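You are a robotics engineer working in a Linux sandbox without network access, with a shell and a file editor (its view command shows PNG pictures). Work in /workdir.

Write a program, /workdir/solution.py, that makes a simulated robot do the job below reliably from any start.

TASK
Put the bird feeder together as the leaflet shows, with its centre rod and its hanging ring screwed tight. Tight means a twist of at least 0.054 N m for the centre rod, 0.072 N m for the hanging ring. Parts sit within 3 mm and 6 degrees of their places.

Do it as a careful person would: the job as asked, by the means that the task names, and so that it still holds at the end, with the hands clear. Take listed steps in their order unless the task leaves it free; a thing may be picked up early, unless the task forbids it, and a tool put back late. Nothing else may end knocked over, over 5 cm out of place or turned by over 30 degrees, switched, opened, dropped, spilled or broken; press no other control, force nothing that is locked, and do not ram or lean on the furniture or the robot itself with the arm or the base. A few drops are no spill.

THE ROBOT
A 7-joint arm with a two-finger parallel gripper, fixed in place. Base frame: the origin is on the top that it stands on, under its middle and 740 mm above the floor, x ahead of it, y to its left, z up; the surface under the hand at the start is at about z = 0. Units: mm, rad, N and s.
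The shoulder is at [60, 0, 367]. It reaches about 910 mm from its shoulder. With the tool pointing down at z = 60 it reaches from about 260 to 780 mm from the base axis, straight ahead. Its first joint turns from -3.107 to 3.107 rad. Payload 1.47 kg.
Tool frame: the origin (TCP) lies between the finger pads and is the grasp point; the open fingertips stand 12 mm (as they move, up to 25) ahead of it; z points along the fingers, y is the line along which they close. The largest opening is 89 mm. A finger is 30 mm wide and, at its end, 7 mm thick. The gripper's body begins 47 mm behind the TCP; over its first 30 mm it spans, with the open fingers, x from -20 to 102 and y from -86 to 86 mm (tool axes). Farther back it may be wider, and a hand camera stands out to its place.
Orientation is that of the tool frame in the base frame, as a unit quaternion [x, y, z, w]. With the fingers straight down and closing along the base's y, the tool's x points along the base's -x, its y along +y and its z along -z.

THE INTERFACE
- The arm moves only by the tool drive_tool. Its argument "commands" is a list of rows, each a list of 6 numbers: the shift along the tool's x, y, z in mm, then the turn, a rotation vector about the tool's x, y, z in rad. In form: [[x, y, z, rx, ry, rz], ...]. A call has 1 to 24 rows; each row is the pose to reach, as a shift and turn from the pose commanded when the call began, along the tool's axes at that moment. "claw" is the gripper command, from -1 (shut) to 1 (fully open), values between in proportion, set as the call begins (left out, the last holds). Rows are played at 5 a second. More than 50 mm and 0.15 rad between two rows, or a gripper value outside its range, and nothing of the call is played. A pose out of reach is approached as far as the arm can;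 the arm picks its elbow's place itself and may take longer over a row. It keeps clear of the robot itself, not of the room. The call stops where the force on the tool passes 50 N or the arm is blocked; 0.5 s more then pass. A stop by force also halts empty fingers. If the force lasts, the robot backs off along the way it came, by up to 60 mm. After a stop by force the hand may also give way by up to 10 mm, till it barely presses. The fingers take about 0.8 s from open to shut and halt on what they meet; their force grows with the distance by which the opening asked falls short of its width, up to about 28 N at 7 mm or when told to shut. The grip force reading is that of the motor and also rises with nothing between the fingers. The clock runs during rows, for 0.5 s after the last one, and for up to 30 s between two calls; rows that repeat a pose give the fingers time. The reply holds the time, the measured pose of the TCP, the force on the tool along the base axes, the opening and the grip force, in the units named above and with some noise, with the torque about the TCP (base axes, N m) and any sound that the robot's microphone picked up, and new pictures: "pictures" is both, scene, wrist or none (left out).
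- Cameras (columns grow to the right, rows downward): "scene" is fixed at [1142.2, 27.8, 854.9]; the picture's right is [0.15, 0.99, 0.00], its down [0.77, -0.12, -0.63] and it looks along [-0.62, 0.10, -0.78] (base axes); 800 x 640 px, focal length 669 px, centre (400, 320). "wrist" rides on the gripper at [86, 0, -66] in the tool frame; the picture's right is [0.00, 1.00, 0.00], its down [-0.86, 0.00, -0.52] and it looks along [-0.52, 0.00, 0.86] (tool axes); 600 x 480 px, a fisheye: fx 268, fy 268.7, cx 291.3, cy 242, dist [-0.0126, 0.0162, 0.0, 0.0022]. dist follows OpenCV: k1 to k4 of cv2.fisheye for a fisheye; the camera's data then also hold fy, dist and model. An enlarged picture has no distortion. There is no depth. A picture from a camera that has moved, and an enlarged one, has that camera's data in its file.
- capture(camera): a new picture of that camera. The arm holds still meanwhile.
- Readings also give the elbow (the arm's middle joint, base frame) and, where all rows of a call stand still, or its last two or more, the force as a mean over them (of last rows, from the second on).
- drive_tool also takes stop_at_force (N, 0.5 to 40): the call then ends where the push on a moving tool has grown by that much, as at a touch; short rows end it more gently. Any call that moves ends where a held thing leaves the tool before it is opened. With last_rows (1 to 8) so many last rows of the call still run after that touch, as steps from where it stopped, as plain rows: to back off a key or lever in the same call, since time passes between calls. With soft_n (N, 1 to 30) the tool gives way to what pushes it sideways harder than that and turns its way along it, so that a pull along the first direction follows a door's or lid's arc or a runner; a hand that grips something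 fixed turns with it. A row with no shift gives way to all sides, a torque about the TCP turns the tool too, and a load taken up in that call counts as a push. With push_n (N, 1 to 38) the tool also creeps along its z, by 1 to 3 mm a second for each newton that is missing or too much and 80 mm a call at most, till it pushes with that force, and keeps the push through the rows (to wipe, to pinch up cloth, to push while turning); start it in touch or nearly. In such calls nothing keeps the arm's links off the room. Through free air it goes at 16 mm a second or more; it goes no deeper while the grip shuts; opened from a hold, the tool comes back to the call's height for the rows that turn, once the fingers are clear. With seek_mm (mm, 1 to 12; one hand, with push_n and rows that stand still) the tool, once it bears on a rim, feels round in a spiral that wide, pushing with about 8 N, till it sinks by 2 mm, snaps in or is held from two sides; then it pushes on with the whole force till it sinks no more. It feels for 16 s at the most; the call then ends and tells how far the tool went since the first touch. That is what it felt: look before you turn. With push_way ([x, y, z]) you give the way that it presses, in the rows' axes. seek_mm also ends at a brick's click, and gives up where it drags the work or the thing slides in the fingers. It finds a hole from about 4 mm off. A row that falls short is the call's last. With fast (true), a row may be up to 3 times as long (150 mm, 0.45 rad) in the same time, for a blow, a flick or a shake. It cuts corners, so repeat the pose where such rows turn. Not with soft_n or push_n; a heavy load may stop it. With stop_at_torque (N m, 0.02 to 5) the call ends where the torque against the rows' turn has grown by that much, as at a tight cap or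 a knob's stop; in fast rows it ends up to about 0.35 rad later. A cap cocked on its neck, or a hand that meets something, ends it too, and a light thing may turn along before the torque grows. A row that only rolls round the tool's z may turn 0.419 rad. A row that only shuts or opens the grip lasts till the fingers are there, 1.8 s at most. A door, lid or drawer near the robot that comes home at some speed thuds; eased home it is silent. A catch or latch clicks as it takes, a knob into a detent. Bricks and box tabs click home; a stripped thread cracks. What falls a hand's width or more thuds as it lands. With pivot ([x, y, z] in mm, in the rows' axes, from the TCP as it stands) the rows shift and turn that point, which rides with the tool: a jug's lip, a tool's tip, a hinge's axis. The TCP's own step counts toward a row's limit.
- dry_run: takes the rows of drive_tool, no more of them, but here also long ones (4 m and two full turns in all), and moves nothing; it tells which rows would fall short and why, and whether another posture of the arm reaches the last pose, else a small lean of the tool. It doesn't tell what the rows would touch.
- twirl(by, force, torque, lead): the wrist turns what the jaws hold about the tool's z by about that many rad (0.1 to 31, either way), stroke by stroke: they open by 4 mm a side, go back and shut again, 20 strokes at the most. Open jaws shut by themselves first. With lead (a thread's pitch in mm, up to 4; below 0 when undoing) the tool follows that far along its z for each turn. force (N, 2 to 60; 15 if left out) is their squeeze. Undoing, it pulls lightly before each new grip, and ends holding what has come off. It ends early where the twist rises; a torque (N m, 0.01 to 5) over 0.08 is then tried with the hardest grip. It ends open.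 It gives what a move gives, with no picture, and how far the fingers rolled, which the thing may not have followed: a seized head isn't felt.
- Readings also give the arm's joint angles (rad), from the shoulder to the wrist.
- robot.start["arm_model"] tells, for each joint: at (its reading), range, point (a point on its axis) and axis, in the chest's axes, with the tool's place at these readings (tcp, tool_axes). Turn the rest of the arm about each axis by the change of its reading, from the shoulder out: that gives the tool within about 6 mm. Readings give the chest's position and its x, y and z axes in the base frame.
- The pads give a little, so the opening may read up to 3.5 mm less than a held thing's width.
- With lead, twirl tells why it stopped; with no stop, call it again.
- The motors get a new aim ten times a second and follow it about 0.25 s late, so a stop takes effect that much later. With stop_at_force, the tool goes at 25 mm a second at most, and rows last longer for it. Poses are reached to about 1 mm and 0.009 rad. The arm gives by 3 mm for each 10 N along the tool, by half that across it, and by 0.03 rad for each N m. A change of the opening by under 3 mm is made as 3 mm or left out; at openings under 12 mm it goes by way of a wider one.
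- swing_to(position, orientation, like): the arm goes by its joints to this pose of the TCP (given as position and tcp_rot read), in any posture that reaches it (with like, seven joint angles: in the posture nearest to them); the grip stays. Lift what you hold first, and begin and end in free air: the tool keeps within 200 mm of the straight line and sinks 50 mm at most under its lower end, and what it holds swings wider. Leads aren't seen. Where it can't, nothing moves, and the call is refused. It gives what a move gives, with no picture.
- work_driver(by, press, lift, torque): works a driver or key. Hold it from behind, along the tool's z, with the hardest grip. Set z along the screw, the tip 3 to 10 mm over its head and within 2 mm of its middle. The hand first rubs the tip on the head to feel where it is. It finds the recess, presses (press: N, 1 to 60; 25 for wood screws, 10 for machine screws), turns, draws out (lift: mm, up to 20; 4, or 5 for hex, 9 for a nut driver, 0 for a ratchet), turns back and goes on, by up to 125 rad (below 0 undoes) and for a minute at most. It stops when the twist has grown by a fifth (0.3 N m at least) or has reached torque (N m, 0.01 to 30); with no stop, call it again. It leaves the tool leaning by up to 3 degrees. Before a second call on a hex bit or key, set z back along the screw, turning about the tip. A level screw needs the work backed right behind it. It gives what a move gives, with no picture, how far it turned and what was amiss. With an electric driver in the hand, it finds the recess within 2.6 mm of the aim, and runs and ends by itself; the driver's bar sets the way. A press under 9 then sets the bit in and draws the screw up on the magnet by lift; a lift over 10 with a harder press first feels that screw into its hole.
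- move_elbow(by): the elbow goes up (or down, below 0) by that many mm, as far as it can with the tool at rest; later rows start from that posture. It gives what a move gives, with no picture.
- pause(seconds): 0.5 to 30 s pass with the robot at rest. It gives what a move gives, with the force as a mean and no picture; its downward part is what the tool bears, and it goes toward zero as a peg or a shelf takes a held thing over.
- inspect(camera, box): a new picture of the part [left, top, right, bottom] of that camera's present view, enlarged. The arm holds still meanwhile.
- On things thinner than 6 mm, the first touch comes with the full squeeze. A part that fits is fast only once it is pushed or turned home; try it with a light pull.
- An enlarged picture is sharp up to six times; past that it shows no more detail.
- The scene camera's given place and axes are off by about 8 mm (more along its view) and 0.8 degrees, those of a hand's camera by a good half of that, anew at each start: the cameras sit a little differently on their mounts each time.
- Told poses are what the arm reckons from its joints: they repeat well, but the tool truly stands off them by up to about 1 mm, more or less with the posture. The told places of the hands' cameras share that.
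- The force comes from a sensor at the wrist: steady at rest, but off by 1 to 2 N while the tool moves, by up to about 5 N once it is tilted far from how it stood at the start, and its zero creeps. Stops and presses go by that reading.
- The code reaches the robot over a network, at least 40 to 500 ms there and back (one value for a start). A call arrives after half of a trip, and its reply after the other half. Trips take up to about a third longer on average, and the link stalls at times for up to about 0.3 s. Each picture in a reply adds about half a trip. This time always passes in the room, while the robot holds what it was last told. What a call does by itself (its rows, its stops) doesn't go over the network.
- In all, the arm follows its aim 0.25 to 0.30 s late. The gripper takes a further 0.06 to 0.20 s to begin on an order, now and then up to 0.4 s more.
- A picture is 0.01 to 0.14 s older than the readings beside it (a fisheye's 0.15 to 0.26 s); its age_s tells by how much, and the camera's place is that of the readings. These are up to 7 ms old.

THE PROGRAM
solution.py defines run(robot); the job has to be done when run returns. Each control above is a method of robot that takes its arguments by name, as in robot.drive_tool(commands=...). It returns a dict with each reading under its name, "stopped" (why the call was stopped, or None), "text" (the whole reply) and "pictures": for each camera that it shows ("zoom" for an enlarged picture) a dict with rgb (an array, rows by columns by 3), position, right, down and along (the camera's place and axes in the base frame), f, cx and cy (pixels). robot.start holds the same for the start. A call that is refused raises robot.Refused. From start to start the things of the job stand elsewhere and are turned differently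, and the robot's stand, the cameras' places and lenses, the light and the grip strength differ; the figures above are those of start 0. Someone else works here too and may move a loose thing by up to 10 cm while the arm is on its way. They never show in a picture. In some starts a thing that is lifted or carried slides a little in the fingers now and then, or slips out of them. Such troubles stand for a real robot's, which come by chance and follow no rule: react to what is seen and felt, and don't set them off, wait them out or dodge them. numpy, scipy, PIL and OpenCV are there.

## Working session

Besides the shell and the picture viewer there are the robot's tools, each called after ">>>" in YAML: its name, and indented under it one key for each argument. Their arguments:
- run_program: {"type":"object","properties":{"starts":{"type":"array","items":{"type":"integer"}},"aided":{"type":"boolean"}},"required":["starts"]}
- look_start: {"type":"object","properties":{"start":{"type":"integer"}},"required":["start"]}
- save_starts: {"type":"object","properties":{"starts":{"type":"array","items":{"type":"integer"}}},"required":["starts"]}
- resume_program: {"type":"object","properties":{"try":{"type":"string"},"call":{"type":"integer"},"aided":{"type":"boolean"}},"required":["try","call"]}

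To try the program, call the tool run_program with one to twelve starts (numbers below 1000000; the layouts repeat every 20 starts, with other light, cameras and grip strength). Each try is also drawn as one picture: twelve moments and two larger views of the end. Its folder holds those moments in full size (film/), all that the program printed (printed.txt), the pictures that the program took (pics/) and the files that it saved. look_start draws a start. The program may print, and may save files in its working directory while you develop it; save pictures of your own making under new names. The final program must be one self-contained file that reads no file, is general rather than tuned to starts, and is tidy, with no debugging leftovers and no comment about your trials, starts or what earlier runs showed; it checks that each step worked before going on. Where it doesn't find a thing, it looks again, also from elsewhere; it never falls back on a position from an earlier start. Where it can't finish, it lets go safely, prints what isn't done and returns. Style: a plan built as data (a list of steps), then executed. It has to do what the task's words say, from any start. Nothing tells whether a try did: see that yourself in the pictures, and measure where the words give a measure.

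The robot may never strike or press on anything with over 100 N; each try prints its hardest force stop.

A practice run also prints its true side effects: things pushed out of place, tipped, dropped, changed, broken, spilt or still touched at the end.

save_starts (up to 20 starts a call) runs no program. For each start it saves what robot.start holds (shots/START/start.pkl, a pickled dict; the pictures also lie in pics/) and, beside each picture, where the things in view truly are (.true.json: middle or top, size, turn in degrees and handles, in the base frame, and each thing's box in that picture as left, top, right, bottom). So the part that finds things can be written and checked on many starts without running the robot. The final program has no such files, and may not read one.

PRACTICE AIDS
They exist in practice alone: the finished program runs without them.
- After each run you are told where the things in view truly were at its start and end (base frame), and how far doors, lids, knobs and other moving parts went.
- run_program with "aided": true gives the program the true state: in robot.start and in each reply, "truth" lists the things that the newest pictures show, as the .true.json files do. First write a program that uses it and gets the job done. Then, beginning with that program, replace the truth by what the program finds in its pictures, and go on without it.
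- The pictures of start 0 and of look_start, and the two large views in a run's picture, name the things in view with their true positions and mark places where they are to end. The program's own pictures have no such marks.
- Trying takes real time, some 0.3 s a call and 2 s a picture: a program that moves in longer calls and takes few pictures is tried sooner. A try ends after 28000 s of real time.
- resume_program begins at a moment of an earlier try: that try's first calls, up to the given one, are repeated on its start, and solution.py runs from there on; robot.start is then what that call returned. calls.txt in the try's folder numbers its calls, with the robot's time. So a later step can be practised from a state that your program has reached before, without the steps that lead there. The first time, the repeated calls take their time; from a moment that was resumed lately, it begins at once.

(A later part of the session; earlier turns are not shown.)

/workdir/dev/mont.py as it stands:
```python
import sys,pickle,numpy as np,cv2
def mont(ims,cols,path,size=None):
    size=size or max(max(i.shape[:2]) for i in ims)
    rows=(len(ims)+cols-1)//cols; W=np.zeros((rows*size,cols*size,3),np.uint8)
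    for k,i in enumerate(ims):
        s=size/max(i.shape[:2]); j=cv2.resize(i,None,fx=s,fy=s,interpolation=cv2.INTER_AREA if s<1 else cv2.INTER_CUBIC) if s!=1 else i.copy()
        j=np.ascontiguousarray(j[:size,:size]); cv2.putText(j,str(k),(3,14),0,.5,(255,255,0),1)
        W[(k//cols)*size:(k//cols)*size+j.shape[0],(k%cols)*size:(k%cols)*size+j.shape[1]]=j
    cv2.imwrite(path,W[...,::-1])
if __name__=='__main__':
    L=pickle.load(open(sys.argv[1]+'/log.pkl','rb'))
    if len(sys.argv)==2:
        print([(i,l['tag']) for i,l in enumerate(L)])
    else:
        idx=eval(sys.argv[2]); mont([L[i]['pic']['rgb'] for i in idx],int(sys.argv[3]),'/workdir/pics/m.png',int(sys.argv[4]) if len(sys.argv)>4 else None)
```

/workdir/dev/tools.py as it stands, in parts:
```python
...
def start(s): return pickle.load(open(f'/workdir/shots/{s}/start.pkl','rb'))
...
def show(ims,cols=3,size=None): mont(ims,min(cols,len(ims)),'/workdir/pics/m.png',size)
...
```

```bash
cd /workdir; cat src/a_geom.py src/b_shapes.py
```

```text
"""Assembles the bird feeder in the order of its leaflet.

The hand camera is calibrated on the feeder base. Every part is found by fitting
its outline to pictures, measured again in the fingers, set in its place by
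sight and touch, and checked there. Units: mm, rad, N. Poses are 4 x 4 matrices.
"""
import functools
import itertools
from dataclasses import dataclass

import cv2
import numpy as np
from scipy.optimize import least_squares
from scipy.spatial import ConvexHull
from scipy.spatial.transform import Rotation

rad = np.radians
norm = np.linalg.norm
inv = np.linalg.inv
UP = np.array([0.0, 0.0, 1.0])
QUARTERS = [k * np.pi / 2 for k in range(4)]


class Trouble(Exception):
    """A step did not work; the message says what was seen or felt."""


# ---------------------------------------------------------------- geometry

def turn(vector):
    return cv2.Rodrigues(np.array(vector, float))[0]


def turn_of(matrix):
    return Rotation.from_matrix(matrix[:3, :3]).as_rotvec()


def pose(position=(0, 0, 0), rotation=(0, 0, 0)):
    """A pose from a position and a rotation matrix or rotation vector."""
    result = np.eye(4)
    result[:3, :3] = rotation if np.ndim(rotation) == 2 else turn(rotation)
    result[:3, 3] = position
    return result


def spin(angle):
    return pose(rotation=(0, 0, angle))


def carry(frame, points):
    return np.asarray(points, float) @ frame[:3, :3].T + frame[:3, 3]


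def shifted(frame, shift):
    return pose(frame[:3, 3] + shift, frame[:3, :3])


def raised(frame, height):
    return shifted(frame, height * UP)


def heading(frame):
    return np.arctan2(frame[1, 0], frame[0, 0])


def lean(frame):
    """The angle between a frame's z and the vertical."""
    return np.arccos(np.clip(frame[2, 2], -1, 1))


def apart(a, b):
    return norm(a[:3, 3] - b[:3, 3])


def wrap(angle, period=2 * np.pi):
    return (angle + period / 2) % period - period / 2


def unit(vector):
    return vector / (norm(vector, axis=-1, keepdims=True) + 1e-12)


def around(axis, count):
    """Unit vectors evenly spread around an axis."""
    axis = unit(np.asarray(axis, float))
    first = unit(np.cross(axis, (0, 1, 0) if abs(axis[1]) < 0.9 else (1, 0, 0)))
    angles = np.arange(count) * 2 * np.pi / count
    return np.outer(np.cos(angles), first) + np.outer(np.sin(angles), np.cross(axis, first))


def along(a, b, step, margin=0.0):
    """Points on the line from a to b, a margin clear of its ends."""
    length = norm(b - a)
    margin = min(margin, length / 3)
    count = max(2, int(np.ceil((length - 2 * margin) / step)) + 1)
    return a + np.outer(np.linspace(margin, length - margin, count), unit(b - a))


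def corners(low, high):
    return np.array(list(itertools.product(*zip(low, high))), float)


def pointing_down(yaw, pitch=0.0, roll=0.0):
    """Tool axes with x along yaw; pitch swings the fingers toward x, roll about x."""
    return turn((0, 0, yaw)) @ np.diag([1.0, -1, -1]) @ turn((0, pitch, 0)) @ turn((roll, 0, 0))


class Solid:
    """A convex lump: its bounding planes and points along its edges."""

    def __init__(self, vertices):
        hull = ConvexHull(vertices)
        self.planes = np.unique(hull.equations.round(5), axis=0)
        self.centre = (vertices.min(0) + vertices.max(0)) / 2
        self.radius = norm(vertices - self.centre, axis=1).max()
        self.vertices = vertices
        points = []
        for face, others in enumerate(hull.neighbors):
            for k, other in enumerate(others):
                if other > face and hull.equations[face, :3] @ hull.equations[other, :3] < 0.9999:
                    a, b = vertices[np.delete(hull.simplices[face], k)]
                    points.append(along(a, b, max(4.0, self.radius / 20)))
        self.points = np.unique(np.vstack(points).round(2), axis=0)

    def distance(self, points):
        return (points @ self.planes[:, :3].T + self.planes[:, 3]).max(1)

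    def hides(self, points, eye):
        depth = points @ self.planes[:, :3].T + self.planes[:, 3] + 0.2
        slope = (eye - points) @ self.planes[:, :3].T
        crossing = -depth / np.where(abs(slope) < 1e-9, 1e-9, slope)
        enters = np.where(slope < 0, crossing, 0).max(1)
        leaves = np.where(slope >= 0, crossing, 1).min(1)
        return np.maximum(enters, 0) < np.minimum(leaves, 1)


class Shape:
    """A rigid thing: convex lumps, and the edges that show in a picture."""

    def __init__(self, clear=False):
        self.clear = clear
        self.solids, self.lines, self.circles, self.flanks = [], [], [], []

    def lump(self, vertices):
        self.solids.append(Solid(np.asarray(vertices, float)))

    def block(self, low, high, frame=np.eye(4), seen=True):
        points = carry(frame, corners(low, high))
        self.lump(points)
        if seen:
            self.lines += [(points[i], points[i | bit]) for i in range(8) for bit in (1, 2, 4) if not i & bit]

    def square(self, low, high, z, frame=np.eye(4)):
        points = carry(frame, corners((*low, z), (*high, z)))[[0, 2, 6, 4]]
        self.lines += list(zip(points, np.roll(points, 1, 0)))

    def circle(self, centre, radius, axis=UP):
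        self.circles.append((np.array(centre, float), radius, unit(np.array(axis, float))))

    def round(self, a, b, radius, radius_b=None, rims=(True, True)):
        """A cylinder or cone from a to b."""
        a, b = np.array(a, float), np.array(b, float)
        radius_b = radius if radius_b is None else radius_b
        ring = around(b - a, 16)
        self.lump(np.r_[a + radius * ring, b + radius_b * ring])
        self.flanks.append((a, b, radius, radius_b))
        for shown, centre, size in zip(rims, (a, b), (radius, radius_b)):
            if shown:
                self.circle(centre, size, b - a)

    def vertices(self):
        return np.vstack([solid.vertices for solid in self.solids])

    def centre(self):
        return (self.vertices.min(0) + self.vertices.max(0)) / 2

    def radius(self):
        return norm(self.vertices - self.centre, axis=1).max()

    def balls(self):
        return np.array([s.centre for s in self.solids]), np.array([s.radius for s in self.solids])

    def outline(self, eye, step):
        """Points on the edges, with their directions, for an eye in the shape's frame."""
        lines = list(self.lines)
        for a, b, radius, radius_b in self.flanks:
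            axis = unit(b - a)
            height = (eye - a) @ axis
            out = eye - a - height * axis
            cosine = (radius + (radius_b - radius) * height / norm(b - a)) / (norm(out) + 1e-9)
            if abs(cosine) < 1:
                for side in (-1, 1):
                    way = cosine * unit(out) + side * np.sqrt(1 - cosine ** 2) * np.cross(axis, unit(out))
                    lines.append((a + radius * way, b + radius_b * way))
        points = [along(a, b, step, 1.0) for a, b in lines]
        ways = [np.tile(unit(b - a), (len(p), 1)) for (a, b), p in zip(lines, points)]
        for centre, radius, axis in self.circles:
            ring = around(axis, max(12, int(2 * np.pi * radius / step)))
            points.append(centre + radius * ring)
            ways.append(np.cross(axis, ring))
        return np.vstack(points), np.vstack(ways)

    def hides(self, points, eye):
        """Which points the shape hides from an eye, all in its own frame."""
        hidden = np.zeros(len(points), bool)
        sight = unit(points - eye)
        for solid in self.solids:
            near = ~hidden & (norm(np.cross(sight, solid.centre - eye), axis=1) < solid.radius)
            if near.any():
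                hidden[near] = solid.hides(points[near], eye)
        return hidden


@dataclass
class Body:
    shape: Shape
    pose: np.ndarray

    @property
    def centre(self):
        return carry(self.pose, self.shape.centre)

    @property
    def vertices(self):
        return carry(self.pose, self.shape.vertices)

    def hides(self, points, eye):
        back = inv(self.pose)
        return self.shape.hides(carry(back, points), carry(back, eye))

    def distance(self, points):
        local = carry(inv(self.pose), points)
        return np.min([solid.distance(local) for solid in self.shape.solids], 0)


def gap_between(a, b, limit):
    """The room between two bodies, counted up to a limit."""
    if norm(a.centre - b.centre) - a.shape.radius - b.shape.radius > limit:
        return limit
    there = inv(b.pose) @ a.pose
    back = inv(there)
    (centres_a, radii_a), (centres_b, radii_b) = a.shape.balls, b.shape.balls
    rough = norm(carry(there, centres_a)[:, None] - centres_b, axis=2) - radii_a[:, None] - radii_b
    for i, j in zip(*np.nonzero(rough < limit)):
        one, other = a.shape.solids[i], b.shape.solids[j]
        if other.distance(carry(there, one.centre[None]))[0] - one.radius > limit:
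            continue
        if one.distance(carry(back, other.centre[None]))[0] - other.radius > limit:
            continue
        limit = min(limit, other.distance(carry(there, one.points)).min(),
                    one.distance(carry(back, other.points)).min())
    return limit


# ---------------------------------------------------------------- the things
# A part's frame lies in the middle of its foot, with z up as it stands in the feeder.

TRAY_FLOOR = 4.0
SOCKET, SOCKET_TOP, BASE_FLOOR = 40.0, 26.0, 8.0
LEDGE, LEDGE_TOP, PIN = 83.0, 22.0, 28.0
STUD_TOP, ROD_FOOT = 24.0, 14.0


def base_shape():
    shape = Shape()
    shape.block((-73, -73, 0), (73, 73, BASE_FLOOR), seen=False)
    for side in map(spin, QUARTERS):
        shape.block((72, -73, 0), (75, 73, 26), side, seen=False)
        shape.block((74, -38, 0), (91, 38, LEDGE_TOP), side)
        shape.block((SOCKET - 11.3, SOCKET - 11.3, BASE_FLOOR - 1), (SOCKET + 11.3, SOCKET + 11.3, SOCKET_TOP), side)
        shape.square((SOCKET - 9.3,) * 2, (SOCKET + 9.3,) * 2, SOCKET_TOP, side)
        for y in (-PIN, PIN):
            shape.circle(carry(side, (LEDGE, y, LEDGE_TOP)), 3.4)
    shape.round((0, 0, BASE_FLOOR), (0, 0, ROD_FOOT), 5, rims=(False, True))
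    shape.round((0, 0, ROD_FOOT), (0, 0, STUD_TOP - 1), 3, rims=(False, False))
    shape.circle((0, 0, STUD_TOP), 2)
    return shape


def rod_shape():
    shape = Shape()
    shape.round((0, 0, 0), (0, 0, 147), 5)
    shape.round((0, 0, 147), (0, 0, 157), 3, rims=(False, False))
    shape.circle((0, 0, 158), 2.2)
    return shape


def funnel_shape(radius, brim, neck, shoulder, top):
    shape = Shape()
    shape.round((0, 0, 0), (0, 0, brim), radius, rims=(False, False))
    shape.round((0, 0, brim), (0, 0, shoulder), radius, neck)
    shape.round((0, 0, shoulder), (0, 0, top), neck, rims=(False, True))
    shape.circle((0, 0, top), 5.6)
    return shape


def post_shape():
    shape = Shape()
    shape.block((-4.2, -4.2, 0), (4.2, 4.2, 100), seen=False)
    for side in map(spin, QUARTERS):
        shape.block((2.2, 2.2, 0), (7.9, 7.9, 100), side, seen=False)
        path = carry(side, [(7.9, 2.2, 0), (7.9, 7.9, 0), (2.2, 7.9, 0)])
        shape.lines += [(point, point + 100 * UP) for point in path]
        shape.lines += [(path[k] + z * UP, path[k + 1] + z * UP) for k in (0, 1) for z in (0, 100)]
        for z in (0, 100):
            notch = carry(side, [(7.9, 2.2, z), (4.2, 2.2, z), (4.2, -2.2, z), (7.9, -2.2, z)])
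            shape.lines += list(zip(notch, notch[1:]))
    return shape


def pane_shape():
    shape = Shape(clear=True)
    shape.block((-35.5, -1.5, 0), (35.5, 1.5, 80))
    return shape


def perch_shape():
    shape = Shape()
    shape.round((-43.6, 0, 36), (43.6, 0, 36), 6)
    for x in (-PIN, PIN):
        shape.round((x, 0, 0), (x, 0, 31), 3, rims=(True, False))
    return shape


def frame_shape():
    shape = Shape()
    shape.block((-52.3, -52.3, 0), (52.3, 52.3, 11.5))
    shape.round((0, 0, 11.5), (0, 0, 23), 10.7, rims=(False, True))
    shape.circle((0, 0, 23), 5.6)
    for side in map(spin, QUARTERS):
        shape.square((5, 5), (32.6, 32.6), 11.5, side)
    return shape


def washer_shape():
    shape = Shape()
    shape.round((0, 0, 0), (0, 0, 6.5), 15)
    shape.circle((0, 0, 6.5), 5.6)
    shape.circle((0, 0, 0), 5.6)
    return shape


def ring_shape():
    shape = Shape()
    shape.round((0, 0, 0), (0, 0, 14), 11.5)
    shape.round((0, 0, 14), (0, 0, 17.5), 11.5, 8.5, rims=(False, False))
    loop = (0, 0, 30) + 12.6 * around((0, 1, 0), 14)
    for a, b in zip(loop, np.roll(loop, 1, 0)):
        shape.round(a, b, 2.5, rims=(False, False))
    return shape


def tray_shape(low, high):
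    shape = Shape()
    (x0, y0), (x1, y1) = low, high
    shape.block((x0, y0, 0), (x1, y1, TRAY_FLOOR), seen=False)
    for a, b in (((x0, y0), (x1, y0 + 4)), ((x0, y1 - 4), (x1, y1)), ((x0, y0), (x0 + 4, y1)), ((x1 - 4, y0), (x1, y1))):
        shape.block((*a, 0), (*b, 12), seen=False)
    for x in (x0, x1):
        shape.lines.append((np.array([x, y0 + 12, 12.0]), np.array([x, y1 - 12, 12.0])))
    for y in (y0, y1):
        shape.lines.append((np.array([x0 + 12, y, 12.0]), np.array([x1 - 12, y, 12.0])))
    return shape


HOLDERS = {
    "rod": [pose((193.5, 0, TRAY_FLOOR))],
    "post": [pose((48 * k, 0, TRAY_FLOOR)) for k in range(4)],
    "pane": [pose((167.6, 73.6 + 47 * k, TRAY_FLOOR)) for k in range(4)],
    "perch": [pose((29.9, 73.6 + 47 * k, TRAY_FLOOR)) for k in range(4)],
}
HOLDER_DEPTH = {"rod": 25.0, "post": 12.0, "pane": 14.0, "perch": 14.0}


def rack_shape():
    """The tray with the holders; its frame lies in the first post's holder."""
    shape = tray_shape((-28, -44), (232, 253))
    for kind, half in (("post", (11, 11)), ("pane", (39, 5)), ("perch", (37.9, 7.8))):
        for holder in HOLDERS[kind]:
            shape.block((-half[0], -half[1], -1), (*half, HOLDER_DEPTH[kind]), holder)
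    foot = HOLDERS["rod"][0][:3, 3]
    shape.round(foot, foot + HOLDER_DEPTH["rod"] * UP, 8.7)
    return shape


def leaflet_shape():
    """The standing leaflet; its frame lies in the middle of its lower edge."""
    shape = Shape()
    foot, top, back = (np.array([[-210.0, y, z], [210.0, y, z]]) for y, z in ((0, 0), (160, 290), (200, 0)))
    shape.lump(np.r_[foot, top, back])
    shape.lines += [(foot[0], foot[1]), (foot[0], top[0]), (foot[1], top[1]), (top[0], top[1])]
    return shape


def stand_shape():
    """The robot's own stand and column, in the base frame."""
    shape = Shape()
    shape.block((-150, -150, 60), (150, 150, 100), seen=False)
    shape.round((0, 0, 0), (0, 0, 60), 90)
    shape.round((60, 0, 100), (60, 0, 420), 66)
    return shape


def fingertip(opening):
    """How far the fingertips stand ahead of the TCP: they swing on links."""
    return np.sqrt(55.0 ** 2 - (opening / 2 - 9) ** 2) - 30.0


@functools.lru_cache(None)
def hand_shape(opening):
    shape = Shape()
    tip, inner = fingertip(opening), opening / 2
    for side in (spin(0), spin(np.pi)):
        rim = [(x * sign, z) for sign in (-1, 1) for x, z in ((15.5, tip - 39), (15.5, tip - 3), (12.5, tip))]
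        shape.lump(carry(side, [(x, y, z) for x, z in rim for y in (inner, inner + 7)]))
        shape.block((-8.5, inner + 6, tip - 42), (8.5, inner + 13.5, tip - 8), side, seen=False)
        links = [(inner + 6, tip - 40), (inner + 20, tip - 40), (min(inner + 52, 87), tip - 62),
                 (min(inner + 52, 87), tip - 82), (45, -85), (12, -46)]
        shape.lump(carry(side, [(x, y, z) for y, z in links for x in (-14, 14)]))
    shape.lump(np.r_[corners((-25, -51, -47), (25, 51, -46)), corners((-37, -51, -150), (37, 51, -149))])
    shape.block((-57, -16, -120), (-30, 16, -78), seen=False)
    shape.lump([(x, y, z) for x, z in ((30, -128), (30, -110), (85, -95), (80, -86)) for y in (-6, 6)])
    shape.lump([(x, y, z) for x, z in ((73, -76), (95, -64), (108, -86), (86, -99)) for y in (-14, 14)])
    return shape


SHAPES = {
    "base": base_shape(), "rod": rod_shape(), "cone": funnel_shape(27, 2.5, 9.5, 20.5, 34), "post": post_shape(),
    "pane": pane_shape(), "perch": perch_shape(), "frame": frame_shape(), "roof": funnel_shape(77.8, 2, 12.8, 22, 40),
    "washer": washer_shape(), "ring": ring_shape(), "rack": rack_shape(), "tray": tray_shape((-130, -148), (130, 148)),
    "leaflet": leaflet_shape(), "stand": stand_shape(),
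}
```

```bash
cd /workdir; cat src/c_vision.py dev/tools.py dev/lib0.py
```

```text
# ---------------------------------------------------------------- seeing

class View:
    """A picture with the pose of its camera (x right, y down, z ahead)."""

    def __init__(self, picture, tool=None, mount=None, covers=()):
        self.rgb = picture["rgb"]
        self.focal = np.array([picture["f"], picture.get("fy", picture["f"])])
        self.middle = np.array([picture["cx"], picture["cy"]])
        self.bend = picture.get("dist") if picture.get("model") == "fisheye" else None
        self.size = np.array(self.rgb.shape[1::-1])
        self.tool, self.covers = tool, list(covers)
        self.pose = told_pose(picture) if tool is None else tool @ mount
        self.tones = np.sqrt(self.rgb.astype(np.float32) + 4) * 16
        self.tones *= 170 / np.percentile(self.tones, 75)
        self.blurs = {}

    @property
    def eye(self):
        return self.pose[:3, 3]

    def pixels(self, local):
        """Picture places of points given in the camera's frame."""
        if self.bend is None:
            flat = local[..., :2] / np.maximum(local[..., 2:], 1e-3)
        else:
            out = norm(local[..., :2], axis=-1, keepdims=True) + 1e-9
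            angle = np.arctan2(out, local[..., 2:])
            flat = local[..., :2] / out * angle * np.polyval([*self.bend[::-1], 1], angle ** 2)
        return self.middle + self.focal * flat

    def project(self, points):
        return self.pixels((points - self.eye) @ self.pose[:3, :3])

    def inside(self, pixels, margin=4):
        within = ((pixels > margin) & (pixels < self.size - 1 - margin)).all(-1)
        if self.bend is not None:
            within &= norm(pixels - self.middle, axis=-1) < 1.07 * self.focal[0] - margin
        return within

    def scale(self, point):
        """Pixels to a millimetre at a point."""
        offset = point - self.eye
        return self.focal[0] / max(norm(offset) if self.bend is not None else offset @ self.pose[:3, 2], 1.0)

    def blurred(self, sigma):
        sigma = round(max(sigma, 0.8), 1)
        if sigma not in self.blurs:
            self.blurs[sigma] = cv2.GaussianBlur(self.tones, (0, 0), sigma)
        return self.blurs[sigma]

    def sees(self, points, covers=()):
        seen = self.inside(self.project(points))
        for body in (*self.covers, *covers):
            if not body.shape.clear and seen.any():
                seen[seen] = ~body.hides(points[seen], self.eye)
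        return seen


def told_pose(picture):
    u, _, v = np.linalg.svd(np.array([picture["right"], picture["down"], picture["along"]]).T)
    return pose(picture["position"], u @ v)


def sample(image, pixels):
    """The image's values at any array of picture places."""
    flat = np.clip(pixels, -1e4, 1e4).reshape(-1, 2).astype(np.float32)
    grid = np.resize(flat, (len(flat) // 2048 + 1, 2048, 2))
    values = cv2.remap(image, grid, None, cv2.INTER_LINEAR, borderMode=cv2.BORDER_REPLICATE)
    return values.reshape(grid.shape[0] * 2048, -1)[:len(flat)].reshape(*pixels.shape[:-1], -1)


def visible_edges(body, view, covers, spacing=6.0):
    """The body's edge points that the view shows, with their normals in the picture."""
    eye = carry(inv(body.pose), view.eye)
    points, ways = body.shape.outline(eye, max(spacing / view.scale(body.centre), 0.8))
    shown = ~body.shape.hides(points, eye)
    points, ways = carry(body.pose, points[shown]), ways[shown] @ body.pose[:3, :3].T
    shown = view.sees(points, covers) & (abs((unit(points - view.eye) * ways).sum(1)) < 0.985)
    points, ways = points[shown], ways[shown]
    course = unit(view.project(points + 0.1 * ways) - view.project(points))
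    return points, course[:, ::-1] * (-1, 1)


@dataclass
class Match:
    """Edge points of a body and where one view shows edges next to them."""
    points: np.ndarray
    normals: np.ndarray
    pixels: np.ndarray
    weights: np.ndarray
    scale: float

    def misses(self, view, points):
        return ((view.project(points) - self.pixels) * self.normals).sum(-1) / self.scale


def match_edges(body, view, covers, window):
    points, normals = visible_edges(body, view, covers)
    scale = view.scale(body.centre)
    if not len(points):
        return Match(points, normals, normals, np.zeros(0), scale)
    pixels, reach = view.project(points), max(window * scale, 1.5)
    steps = np.arange(-reach - 1, reach + 1.01, 0.5)
    across = pixels[:, None] + steps[:, None] * normals[:, None]
    course = (normals[:, ::-1] * (1, -1))[:, None]
    profile = np.mean([sample(view.blurred(0.8), across + k * course) for k in (-2, 0, 2)], 0)
    slope, steps = norm(profile[:, 2:] - profile[:, :-2], axis=2), steps[1:-1]
    peaks = (slope[:, 1:-1] >= slope[:, 2:]) & (slope[:, 1:-1] >= slope[:, :-2])
    merit = peaks * np.sqrt(slope[:, 1:-1]) * np.exp(-0.85 * (steps[1:-1] / reach) ** 2)
    best, rows = merit.argmax(1) + 1, np.arange(len(points))
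    before, top, after = (slope[rows, best + k] for k in (-1, 0, 1))
    offset = steps[best] + np.clip(0.25 * (before - after) / np.minimum(before - 2 * top + after, -1e-6), -0.3, 0.3)
    weights = np.clip((top - 1.8) / 4, 0, 1) * (merit.max(1) > 0)
    return Match(points, normals, pixels + offset[:, None] * normals, weights, scale)


def support(body, views, covers=(), within=0.6):
    """The share of the body's visible outline that the pictures bear out."""
    hits = []
    for view in views:
        match = match_edges(body, view, covers, 2 * within)
        near = abs(match.misses(view, match.points)) < max(within, 0.8 / match.scale)
        hits.append(np.minimum(2 * match.weights, 1) * near)
    hits = np.concatenate(hits)
    return hits.sum() / max(len(hits), 25)


def refine(body, views, freedom, covers=(), axes=None, windows=(1.6, 1.1, 0.8, 0.6)):
    """Fits the body's outline to the pictures and returns the moved body.

    freedom holds the expected errors in three shifts and three turns along axes
    (the base frame's, at the body's middle, if left out).
    """
    axes = pose(body.centre) if axes is None else axes
    freedom, held = np.array(freedom, float), inv(axes) @ body.pose
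    change = np.zeros(6)

    def moved(vector):
        return axes @ pose(vector[:3] * freedom[:3], vector[3:] * freedom[3:]) @ held

    for window in windows:
        now = Body(body.shape, moved(change))
        matches = [(view, match_edges(now, view, covers, window)) for view in views]
        count = sum(len(match.points) for _, match in matches)
        if count < 6:
            break
        trust = np.concatenate([match.weights for _, match in matches]) * min(1.0, 40 / count) / 0.2 ** 2
        back = inv(now.pose)

        def misses(vector):
            frame = moved(vector) @ back
            return np.concatenate([match.misses(view, carry(frame, match.points)) for view, match in matches])

        for _ in range(3):
            miss = misses(change)
            slopes = np.array([(misses(change + 1e-3 * step) - miss) / 1e-3 for step in np.eye(6)]).T
            weights = trust / (1 + (miss / (0.35 * window)) ** 2)
            change -= np.linalg.solve(slopes.T * weights @ slopes + np.eye(6), slopes.T @ (weights * miss) + change)
    return Body(body.shape, moved(change))


def contrast(body, views, covers, shifts, step):
    """For each shift of the body, how strongly the pictures change across its outline."""
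    total, count = np.zeros(len(shifts)), 0
    for view in views:
        reach = max(0.6 * step * view.scale(body.centre), 1.2)
        points, normals = visible_edges(body, view, covers, max(7.0, 2 * reach))
        if len(points):
            pixels, image = view.project(points + shifts[:, None]), view.blurred(0.45 * reach)
            change = norm(sample(image, pixels + reach * normals) - sample(image, pixels - reach * normals), axis=2)
            total += (change / (change + 14) * view.inside(pixels)).sum(1)
            count += len(points)
    return total / max(count, 20)


def grid(reach, step):
    count = int(np.ceil(reach / step - 1e-6))
    return np.arange(-count, count + 1) * step


def search(body, views, reach, swing=0.0, covers=(), axes=None, finest=1.0):
    """Slides and turns the body in the x-y plane of axes to where its outline shows best."""
    axes = pose(body.centre) if axes is None else axes
    step = max(finest, reach / 10, body.shape.radius * swing / 24)
    while True:
        plane = np.array([(x, y, 0) for x in grid(reach, step) for y in grid(reach, step)])
        shifts, best = plane @ axes[:3, :3].T, (-1, None)
        for angle in grid(swing, 1.5 * step / body.shape.radius):
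            turned = Body(body.shape, axes @ spin(angle) @ inv(axes) @ body.pose)
            scores = contrast(turned, views, covers, shifts, step)
            best = max(best, (scores.max(), shifted(turned.pose, shifts[scores.argmax()])), key=lambda b: b[0])
        axes = shifted(axes, carry(best[1], body.shape.centre) - body.centre)
        body = Body(body.shape, best[1])
        if step <= finest:
            return body
        reach, swing = 1.5 * step, min(swing, 2 * step / body.shape.radius)
        step = max(finest, step / 2.5)


def top_view(view, frame, half, pitch):
    """The picture laid out on the x-y plane of a frame: colours, points and where they show."""
    x, y = np.meshgrid(grid(half[0], pitch), grid(half[1], pitch))
    points = carry(frame, np.stack([x, y, 0 * x], -1))
    pixels = view.project(points)
    smooth = cv2.GaussianBlur(view.rgb.astype(np.float32), (0, 0), max(0.7, 0.4 * pitch * view.scale(frame[:3, 3])))
    return sample(smooth, pixels), points, view.inside(pixels)

import sys,pickle,glob,json; sys.path.insert(0,'/workdir/dev')
import numpy as np
np.set_printoptions(precision=2,suppress=True,linewidth=200)
for f in sorted(glob.glob('/workdir/src/*.py')): exec(compile(open(f).read(),f,'exec'),globals())
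from mont import mont
M0=np.array([[0,1,0],[-.8557,0,-.5175],[-.5175,0,.8557]]).T; m0=np.array([86,0,-66.])
def overlay(view,bodies,covers=(),crop=True,size=600,pad=15,gamma=1):
    U=[view.project(visible_edges(b,view,covers,3)[0]) for b in bodies]; A=np.vstack(U)
    lo,hi=np.zeros(2,int),view.size
    if crop and len(A): lo=np.maximum(A.min(0)-pad,0).astype(int); hi=np.minimum(A.max(0)+pad,view.size).astype(int)
    im=view.rgb[lo[1]:hi[1],lo[0]:hi[0]]; k=size/max(im.shape[:2]); im=cv2.resize(im,None,fx=k,fy=k,interpolation=cv2.INTER_CUBIC)
    if gamma!=1: im=(255*(im/255.)**gamma).astype(np.uint8)
    for j,V in enumerate(U):
        for u in (V-lo+.5)*k-.5: cv2.circle(im,tuple((u*16).astype(int).tolist()),11,[(255,0,255),(0,255,255),(255,255,0)][j%3],-1,16,4)
    return im
def oldview(l,cal=pickle.load(open('/workdir/dev/cal0.pkl','rb'))):
    if l['camera']=='scene': return View(l['pic'])
    T=told_pose(l['pic'])[:3,:3]@M0.T
    return View(l['pic'],pose(l['pic']['position']-T@m0-[1.2,-1.2,0],T),pose(m0+cal[3:],turn(cal[:3])@M0))
def start(s): return pickle.load(open(f'/workdir/shots/{s}/start.pkl','rb'))
def truth(s): return json.load(open(f'/workdir/shots/{s}/pics/000_scene.true.json'))['things']
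def show(ims,cols=3,size=None): mont(ims,min(cols,len(ims)),'/workdir/pics/m.png',size)
def xyz(T): return np.r_[T[:3,3],np.degrees(heading(T)),np.degrees(lean(T))]
import numpy as np, cv2, pickle, time
from scipy.spatial.transform import Rotation as Rot
from scipy.optimize import least_squares
np.set_printoptions(precision=2, suppress=True, linewidth=200)
def rv(v): return Rot.from_rotvec(v).as_matrix()
def lv(R): return Rot.from_matrix(R).as_rotvec()
def Rz(a): return rv([0,0,a])
def down(yaw, pitch=0., roll=0.):
    "tool x heads along yaw; pitch>0 points the fingers toward tool x"
    return Rz(yaw) @ np.diag([1.,-1,-1]) @ rv([0,pitch,0]) @ rv([roll,0,0])
class Arm:
    def __init__(s, robot):
        s.r=robot; s.take(robot.start); s.model=robot.start['arm_model']; s.chest=np.array(robot.start['chest position']); s.log=[]
    def take(s, a):
        s.a=a; s.p=np.array(a['position'],float); s.R=Rot.from_quat(a['tcp_rot']).as_matrix(); s.q=np.array(a['joint angles']); s.gap=a['finger_gap']; s.f=np.array(a['ft_force']); return a
    def fk(s,q):
        m=s.model; R=np.eye(3); t=np.zeros(3); pts=[];axs=[]
        for i in range(7):
            a=np.array(m['axis'][i]); a=a/np.linalg.norm(a); c=np.array(m['point'][i])
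            pts.append(R@c+t+s.chest); axs.append(R@a)
            Q=rv(a*(q[i]-m['at'][i])); t=t+R@(c-Q@c); R=R@Q
        return R@np.array(m['tcp'])+t+s.chest, R@np.array(m['tool_axes']).T, np.array(pts), np.array(axs)
    def ik(s,p,R):
        lo,hi=np.array(s.model['range']).T
        az=np.arctan2(p[1],p[0]-60); yaw=np.arctan2(R[1,0],R[0,0])
        q=np.array([az,0.2,0,1.3,0,1.1,(az-yaw+np.pi)%(2*np.pi)-np.pi]); q=np.clip(q,lo+.02,hi-.02)
        def res(q):
            P,Q,_,_=s.fk(q); return np.r_[P-p,200*lv(Q@R.T),3*q[2]]
        o=least_squares(res,q,bounds=(lo+.01,hi-.01)); return o.x, np.linalg.norm(o.fun[:6])
    def swing(s,p,R):
        q,e=s.ik(np.array(p,float),R)
        return s.take(s.r.swing_to(position=[float(x) for x in p],orientation=Rot.from_matrix(R).as_quat().tolist(),like=q.tolist()))
    def drive(s,rows,**k):
        return s.take(s.r.drive_tool(commands=[[float(x) for x in r] for r in rows],**k))
    def go(s,p,R=None,step=45,**k):
        R=s.R if R is None else R
        while True:
            d=s.R.T@(np.array(p,float)-s.p); w=lv(s.R.T@R)
            n=int(max(1,np.ceil(np.linalg.norm(d)/step),np.ceil(np.linalg.norm(w)/.14)))
            a=s.drive([np.r_[d,w]*(i+1)/n for i in list(range(min(n,23)))+([n-1] if n<=23 and 'stop_at_force' not in k else [])],**k)
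            if n<=23 or a['stopped']: return a
    def move(s,p,R=None,**k):
        "straight line; the yaw goes the way that joint 7 allows"
        R=s.R if R is None else R; p=np.array(p,float)
        q,e=s.ik(p,R)
        if e>1: print('UNREACHABLE',p,e)
        if abs(q[6]-s.q[6])>2.0 or abs(s.q[2])>.5:
            s.swing(p,R)
        return s.go(p,R,**k)
    def fine(s,p,R=None,**k):
        R=s.R if R is None else R
        a=s.go(p,R,**k)
        for i in range(2):
            if a['stopped'] or (np.linalg.norm(s.p-p)<.2 and np.linalg.norm(lv(s.R.T@R))<.003): break
            a=s.go(p,R)
        return a
    def grip(s,w,n=1):
        return s.drive([[0]*6]*n,claw=float(np.clip(w/44.5-1,-1,1)))
    def show(s,tag=''):
        a=s.a; print(tag,'t',a['time'],'p',s.p,'f',s.f,'m',a['moment'],'gap',s.gap,'gf',a['grasp_force'],'stop',a['stopped'],'|',[l for l in a['text'].split('\n') if l.split(':')[0] not in ('time','position','tcp_rot','ft_force','moment','finger_gap','grasp_force','joint angles','elbow','chest position','chest axes',"joints allow a turn about the tool's z of")])
    def zoom(s,P,half,tag=None,camera='wrist'):
        if camera=='wrist':
            c=s.R.T@(np.array(P)-s.p)-np.array([86,0,-66]); v=np.array([c[1],-.8557*c[0]-.5175*c[2],-.5175*c[0]+.8557*c[2]])
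            r=np.hypot(v[0],v[1]); th=np.arctan2(r,v[2]); u=np.array([291.3,242])+268*th*v[:2]/max(r,1e-9); h=268*half/np.linalg.norm(v); W,H=600,480
        else:
            k=dict(position=np.array([1142.2,27.8,854.9]),right=np.array([.155,.9879,0]),down=np.array([.7697,-.1208,-.6269]),along=np.array([-.6193,.0972,-.7791]),f=668.6,cx=400,cy=320); c=np.array(P)-k['position']; z=c@k['along']; u=np.array([k['cx']+k['f']*(c@k['right'])/z,k['cy']+k['f']*(c@k['down'])/z]); h=k['f']*half/z; W,H=800,640
        box=[int(max(0,u[0]-h*1.25)),int(max(0,u[1]-h)),int(min(W,u[0]+h*1.25)),int(min(H,u[1]+h))]
        a=s.r.inspect(camera=camera,box=box)
        if 'position' in a: s.take(a)
        pic=a['pictures']['zoom']; s.log.append(dict(tag=tag,pic=pic,p=s.p.copy(),R=s.R.copy(),q=s.q.copy(),box=box,truth=a.get('truth'),camera=camera)); return pic
    def cap(s,tag=None,camera='wrist'):
        a=s.r.capture(camera=camera); pic=a['pictures'][camera]
        if 'position' in a: s.take(a)
        s.log.append(dict(tag=tag,pic=pic,p=s.p.copy(),R=s.R.copy(),q=s.q.copy(),truth=a.get('truth'),camera=camera)); return pic
    def view(s,P,dist,yaw,pitch=0.):
        R=down(yaw,pitch); return np.array(P)-R@(np.array([86,0,-66])+dist*np.array([-.5175,0,.8557])),R
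    def save(s): pickle.dump(s.log,open('log.pkl','wb'))

    def lower(s,z,f=5,tag='lower',**k):
        a=s.go([s.p[0],s.p[1],z],step=8,stop_at_force=f,**k); s.show(tag); return a
    def up(s,z): return s.go([s.p[0],s.p[1],z])
rad=np.radians
BC=np.array([503.0,41.8,0]); BY=rad(139.05)
def onbase(v): return BC+Rz(BY)@np.array(v,float)
def ontray(v): return np.array([431.45,254.64,0])+Rz(rad(135))@np.array(v,float)
```

View /workdir/start0/pics/000_scene.png

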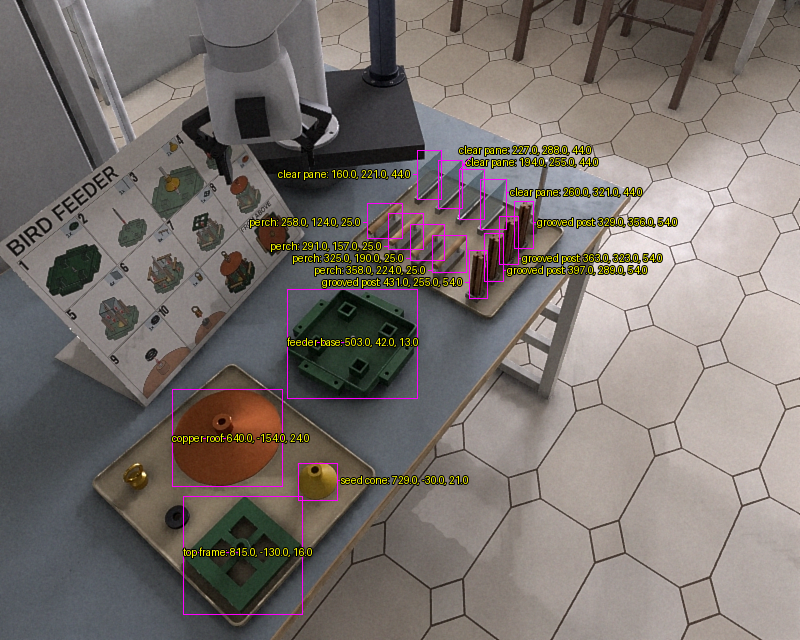

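View /workdir/start0/pics/000_wrist.png

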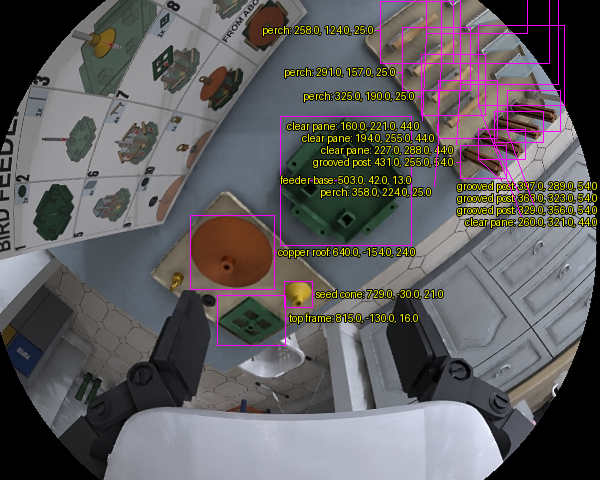

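```bash
cd /workdir; cat dev/e3.py dev/e4.py dev/mont.py; cat runs/006_start0/calls.txt | cut -c1-200; python3 -c "
import pickle
s=pickle.load(open('shots/0/start.pkl','rb')); print(s.keys()); print(s['arm_model']); print(s['text'])"; cat shots/1/pics/000_scene.true.json | head -c 3000
```

```text
def run(robot):
    A=Arm(robot)
    try:
        A.swing([461,-40,400],down(rad(45)))
        R=down(rad(45)); P=ontray([194.4,0,0])
        A.move(P+[0,0,230],R,claw=-.3); A.fine(P+[0,0,200],R); A.zoom(P+[0,0,130],60,'rod')
        A.fine(P+[0,0,152],R); A.show('at rod'); A.grip(0,2); A.show('grip')
        A.up(200); A.show('lifted'); A.up(300); A.zoom(A.p+[0,0,-90],80,'rod held')
        A.move(BC+[0,0,260],R); A.fine(BC+[0,0,180],R); A.zoom(BC+[0,0,30],40,'rod over'); A.zoom(BC+[0,0,30],30,'rod over','scene')
        A.lower(155,4)
        A.zoom(BC+[0,0,30],40,'rod on');A.zoom(BC+[0,0,30],30,'rod on','scene')
        A.drive([[0]*6]*3,push_n=5); A.show('push')
        for k in range(4):
            A.take(robot.twirl(by=25,force=20,torque=.075,lead=1)); A.show('twirl'); print(A.q)
            A.zoom(BC+[0,0,30],40,'tw','scene'); print([(t['name'],t['centre'],t['yaw']) for t in A.log[-1]['truth'] if 'base' in t['name'] or 'rod' in t['name']])
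            if 'tight' in A.a['text'] or 'twist' in A.a['text']: break
    finally:
        A.save()
def run(robot):
    A=Arm(robot)
    try:
        A.grip(0,2); A.show('grip'); A.zoom(A.p,40,'h')
        for k in range(12):
            A.drive([[0,0,0,0,0,.06]]); A.show(k)
        A.zoom(A.p,40,'h')
        A.zoom(BC+[0,0,30],100,'tw','scene'); print([(t['name'],t['centre'],t['yaw']) for t in A.log[-1]['truth'] if 'base' in t['name'] or 'rod' in t['name']])
        for k in range(10):
            A.drive([[0,0,0,0,0,-.06]]); A.show(k)
        A.zoom(BC+[0,0,30],100,'tw','scene'); print([(t['name'],t['centre'],t['yaw']) for t in A.log[-1]['truth'] if 'base' in t['name'] or 'rod' in t['name']])
    finally:
        A.save()
import sys,pickle,numpy as np,cv2
def mont(ims,cols,path,size=None):
    size=size or max(max(i.shape[:2]) for i in ims)
    rows=(len(ims)+cols-1)//cols; W=np.zeros((rows*size,cols*size,3),np.uint8)
    for k,i in enumerate(ims):
        s=size/max(i.shape[:2]); j=cv2.resize(i,None,fx=s,fy=s,interpolation=cv2.INTER_AREA if s<1 else cv2.INTER_CUBIC) if s!=1 else i.copy()
        j=np.ascontiguousarray(j[:size,:size]); cv2.putText(j,str(k),(3,14),0,.5,(255,255,0),1)
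        W[(k//cols)*size:(k//cols)*size+j.shape[0],(k%cols)*size:(k%cols)*size+j.shape[1]]=j
    cv2.imwrite(path,W[...,::-1])
if __name__=='__main__':
    L=pickle.load(open(sys.argv[1]+'/log.pkl','rb'))
    if len(sys.argv)==2:
        print([(i,l['tag']) for i,l in enumerate(L)])
    else:
        idx=eval(sys.argv[2]); mont([L[i]['pic']['rgb'] for i in idx],int(sys.argv[3]),'/workdir/pics/m.png',int(sys.argv[4]) if len(sys.argv)>4 else None)
1 4.6 s swing_to
2 8.1 s drive_tool
3 9.3 s drive_tool
4 10.7 s drive_tool
5 11.9 s drive_tool
6 12.3 s inspect
7 14.1 s drive_tool
8 15.4 s drive_tool
9 16.7 s drive_tool
10 18.4 s drive_tool
11 19.9 s drive_tool
12 21.6 s drive_tool
13 22.0 s inspect
14 25.1 s swing_to
15 27.2 s drive_tool
16 28.7 s drive_tool
17 30.0 s drive_tool
18 31.3 s drive_tool
19 31.7 s inspect
20 32.2 s inspect
21 34.2 s drive_tool
22 34.6 s inspect
23 35.2 s inspect
24 36.9 s drive_tool
25 98.9 s twirl
26 99.2 s inspect
27 134.2 s twirl
28 134.6 s inspect
dict_keys(['stopped', 'text', 'time', 'position', 'tcp_rot', 'ft_force', 'moment', 'finger_gap', 'grasp_force', 'joint angles', 'elbow', 'chest position', 'chest axes', 'pictures', 'arm_model'])
{'at': [1.42489, 1.0657, -1.98968, 2.17398, 0.92642, 1.58965, 2.27469], 'range': [[-3.05433, 3.05433], [-2.02458, 2.05949], [-3.05433, 3.05433], [-0.05236, 3.15905], [-3.05433, 3.05433], [-1.65806, 3.10669], [-3.05433, 3.05433]], 'point': [[60.0, 0.0, 0.0], [60.0, 0.0, 0.0], [97.3, 253.7, 141.8], [143.2, 236.5, 160.5], [412.0, 16.7, 213.4], [412.0, 16.7, 213.4], [461.2, -41.1, 116.4]], 'axis': [[0.0, 0.0, 1.0], [-0.9894, 0.1455, 0.0], [0.1273, 0.8658, 0.4839], [0.4668, 0.3782, -0.7995], [0.6485, -0.761, 0.0187], [0.7611, 0.6486, -0.0001], [-0.0001, 0.0, -1.0]], 'slides': [False, False, False, False, False, False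, False], 'tcp': [461.2, -41.1, -33.4], 'tool_axes': [[-1.0, -0.0019, 0.0001], [-0.0019, 1.0, 0.0], [-0.0001, 0.0, -1.0]]}
time: 0.0
position: [461.2, -40.8, 333.6]
tcp_rot: [-0.001, 1.0, 0.0, 0.0]
ft_force: [0.0, 0.0, 0.0]
moment: [0.0, 0.0, 0.0]
finger_gap: 88.9
grasp_force: 0.1
joint angles: [1.424, 1.066, -1.99, 2.175, 0.927, 1.59, 2.274]
elbow: [143.2, 236.9, 527.8]
chest position: [0.1, 0.1, 367.0]
chest axes: [[1.0, 0.0002, 0.0], [-0.0002, 1.0, 0.0], [0.0, 0.0, 1.0]]
{"time_s": 0.0, "things": [{"name": "feeder base", "centre": [578.0, 41.0, 13.0], "size": [182.0, 182.0, 26.0], "yaw": 134.0, "tilt": 0, "foot_top_z": [0.0, 26.0], "box": [271, 317, 427, 419]}, {"name": "seed cone", "centre": [786.0, -44.0, 21.0], "size": [54.0, 51.0, 34.0], "yaw": 135.0, "tilt": 0, "foot_top_z": [4.0, 38.0], "box": [171, 327, 211, 363]}, {"name": "grooved post", "centre": [502.0, 255.0, 54.0], "size": [16.0, 16.0, 100.0], "yaw": 135.0, "tilt": 0, "foot_top_z": [4.0, 104.0], "box": [435, 397, 458, 475]}, {"name": "clear pane", "centre": [231.0, 221.0, 44.0], "size": [71.0, 3.0, 80.0], "yaw": 135.0, "tilt": 0, "foot_top_z": [4.0, 84.0], "box": [632, 361, 698, 427]}, {"name": "perch", "centre": [329.0, 124.0, 25.0], "size": [88.0, 12.0, 42.0], "yaw": 135.0, "tilt": 0, "foot_top_z": [4.0, 46.0], "box": [520, 347, 587, 386]}, {"name": "grooved post", "centre": [468.0, 288.0, 54.0], "size": [16.0, 16.0, 100.0], "yaw": 135.0, "tilt": 0, "foot_top_z": [4.0, 104.0], "box": [473, 413, 498, 492]}, {"name": "clear pane", "centre": [264.0, 255.0, 44.0], "size": [71.0, 3.0, 80.0], "yaw": 135.0, "tilt": 0, "foot_top_z": [4.0, 84.0], "box": [618, 381, 685, 449]}, {"name": "perch", "centre": [362.0, 157.0, 25.0], "size": [88.0, 12.0, 42.0], "yaw": 135.0, "tilt": 0, "foot_top_z": [4.0, 46.0], "box": [503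, 365, 572, 405]}, {"name": "grooved post", "centre": [405.0, 294.0, 18.0], "size": [16.0, 16.0, 100.0], "yaw": 135.0, "tilt": 98, "foot_top_z": [4.0, 33.0], "box": [513, 447, 566, 508]}, {"name": "clear pane", "centre": [298.0, 288.0, 44.0], "size": [71.0, 3.0, 80.0], "yaw": 135.0, "tilt": 0, "foot_top_z": [4.0, 84.0], "box": [602, 402, 671, 473]}, {"name": "perch", "centre": [452.0, 364.0, 14.0], "size": [88.0, 12.0, 42.0], "yaw": -58.0, "tilt": 107, "foot_top_z": [3.0, 26.0], "box": [484, 501, 566, 558]}, {"name": "grooved post", "centre": [400.0, 356.0, 54.0], "size": [16.0, 16.0, 100.0], "yaw": 135.0, "tilt": 0, "foot_top_z": [4.0, 104.0], "box": [554, 447, 586, 530]}, {"name": "clear pane", "centre": [331.0, 321.0, 44.0], "size": [71.0, 3.0, 80.0], "yaw": 135.0, "tilt": 0, "foot_top_z": [4.0, 84.0], "box": [583, 425, 657, 499]}, {"name": "perch", "centre": [429.0, 223.0, 25.0], "size": [88.0, 12.0, 42.0], "yaw": 135.0, "tilt": 0, "foot_top_z": [4.0, 46.0], "box": [466, 404, 538, 448]}, {"name": "top frame", "centre": [876.0, -141.0, 16.0], "size": [105.0, 105.0, 23.0], "yaw": 135.0, "tilt": 0, "foot_top_z": [4.0, 27.0], "box": [75, 290, 182, 350]}, {"name": "copper roof", "centre": [701.0, -171.0, 24.0], "size": [156.0, 156.0, 40.0], "yaw": 135.0, "tilt": 0, "foot_top_z": [4.0, 44.0], "box": [198, 272, 302, 326]}]}
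```

```bash
cd /workdir; python3 -c "
exec(open('dev/tools.py').read())
S=[1,2,3,4,5,6,8,9,21,25,28,44]
show([start(s)['pictures']['scene']['rgb'] for s in S],4,480)
for s in S+[20,22,23,24,26,29,41,45,48]:
    a=start(s); print(s,a['position'],a['tcp_rot'],a['joint angles'],a['pictures']['scene']['position'])
print({k:v for k,v in start(1)['pictures']['wrist'].items() if k!='rgb'})
"
```

```text
1 [270.4, 333.8, 312.9] [0.0, 1.0, 0.0, 0.0] [0.892, -0.236, 0.11, 2.33, 0.03, 1.045, -2.157] [673.9 886.6 620. ]
2 [139.8, -385.6, 306.2] [-0.001, 1.0, 0.0, 0.0] [-1.45, -0.229, 0.079, 2.344, 0.019, 1.026, 1.756] [ 851.5 -701.   880.8]
3 [422.3, 43.2, 346.9] [0.0, 1.0, 0.0, 0.0] [1.194, -0.634, -0.887, 2.321, -0.497, 1.292, -2.58] [1466.1  115.1 1103.5]
4 [461.3, 37.1, 306.4] [0.0, 1.0, 0.0, 0.0] [1.489, -0.681, -1.199, 2.269, -0.668, 1.241, -2.506] [451.  598.4 930.7]
5 [488.2, -216.8, 249.4] [0.0, 1.0, 0.0, 0.0] [-0.374, 0.126, -0.098, 2.124, 0.016, 0.892, 2.662] [1209.3  233.5 1215.5]
6 [435.0, 118.2, 295.8] [0.0, 1.0, 0.0, 0.0] [1.175, -0.323, -0.817, 2.358, -0.274, 1.026, -2.613] [1187.6 -131.7  842.4]
8 [469.0, -152.2, 283.1] [0.0, 1.0, 0.0, 0.0] [-0.463, -0.059, 0.105, 2.239, 0.007, 0.962, 2.779] [1255.5 -103.4  757.3]
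9 [469.0, 242.9, 317.5] [0.0, 1.0, 0.0, 0.0] [0.384, 0.031, 0.154, 2.035, -0.005, 1.075, -2.601] [ 307.9 -544.   849. ]
21 [454.0, -129.1, 326.9] [-0.001, 1.0, 0.0, 0.0] [-1.009, -0.229, 0.649, 2.232, 0.155, 1.098, 2.697] [1128.5 -156.2  872.3]
25 [466.5, -259.4, 257.4] [0.0, 1.0, 0.0, 0.0] [-0.859, 0.127, 0.3, 2.105, -0.049, 0.916, 2.609] [1061.8  158.1  900.4]
28 [525.2, 76.5, 242.9] [-0.001, 1.0, 0.0, -0.001] [-1.133, 0.527, 1.412, 2.129, -0.623, 1.018, -2.527] [1265.2    7.9  772.7]
44 [461.5, -28.1, 260.7] [-0.001, 1.0, 0.0, 0.0] [1.407, -0.735, -1.326, 2.335, -0.785, 1.164, -2.604] [347.9 644.5 870.5]
20 [371.5, 126.5, 334.0] [0.002, 1.0, -0.001, -0.001] [1.274, -0.651, -0.745, 2.438, -0.449, 1.25, -2.342] [358.1 631.8 877.6]
22 [164.0, -379.9, 330.5] [0.0, 1.0, 0.0, 0.0] [-1.386, -0.253, 0.077, 2.295, 0.021, 1.1, 1.819] [ 762.7 -727.7  917.6]
23 [514.6, 3.3, 333.3] [-0.001, 1.0, 0.0, 0.001] [-1.497, 0.658, 1.777, 2.04, -0.667, 1.321, -2.62] [ 449.8 1145.8  939.1]
24 [415.1, 9.0, 318.0] [0.0, 1.0, -0.001, 0.001] [1.3, -0.86, -1.026, 2.386, -0.726, 1.363, -2.484] [167.7 661.8 764.5]
26 [534.1, -4.7, 273.1] [0.0, 1.0, 0.0, 0.0] [-1.36, 0.744, 1.59, 2.059, -0.801, 1.23, -2.573] [1357.4 -109.9  653.9]
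29 [465.9, -216.4, 327.8] [0.0, 1.0, 0.0, 0.0] [-0.527, -0.03, 0.037, 2.073, 0.002, 1.098, 2.651] [1247.9  470.7 1080.4]
41 [523.1, -104.0, 253.6] [0.0, 1.0, 0.001, -0.001] [0.185, 0.113, -0.415, 2.138, 0.059, 0.904, 2.875] [407.8 643.  858.5]
45 [455.7, -21.2, 348.2] [0.0, 1.0, 0.0, 0.0] [1.344, -0.757, -1.103, 2.201, -0.672, 1.393, -2.62] [1212.2  205.2  741.4]
48 [412.2, 339.7, 343.0] [0.0, 1.0, 0.0, 0.0] [0.642, 0.056, 0.127, 1.93, -0.009, 1.157, -2.368] [1174.8 -195.7  801.8]
{'position': array([182.7, 335.2, 378.9]), 'right': array([ 0.,  1., -0.]), 'down': array([ 0.86, -0.  ,  0.52]), 'along': array([ 0.52, -0.  , -0.86]), 'f': 268.0, 'cx': 291.3, 'cy': 242.0, 'fy': 268.7, 'dist': array([-0.01,  0.02,  0.  ,  0.  ]), 'model': 'fisheye', 'age_s': 0.251}
```

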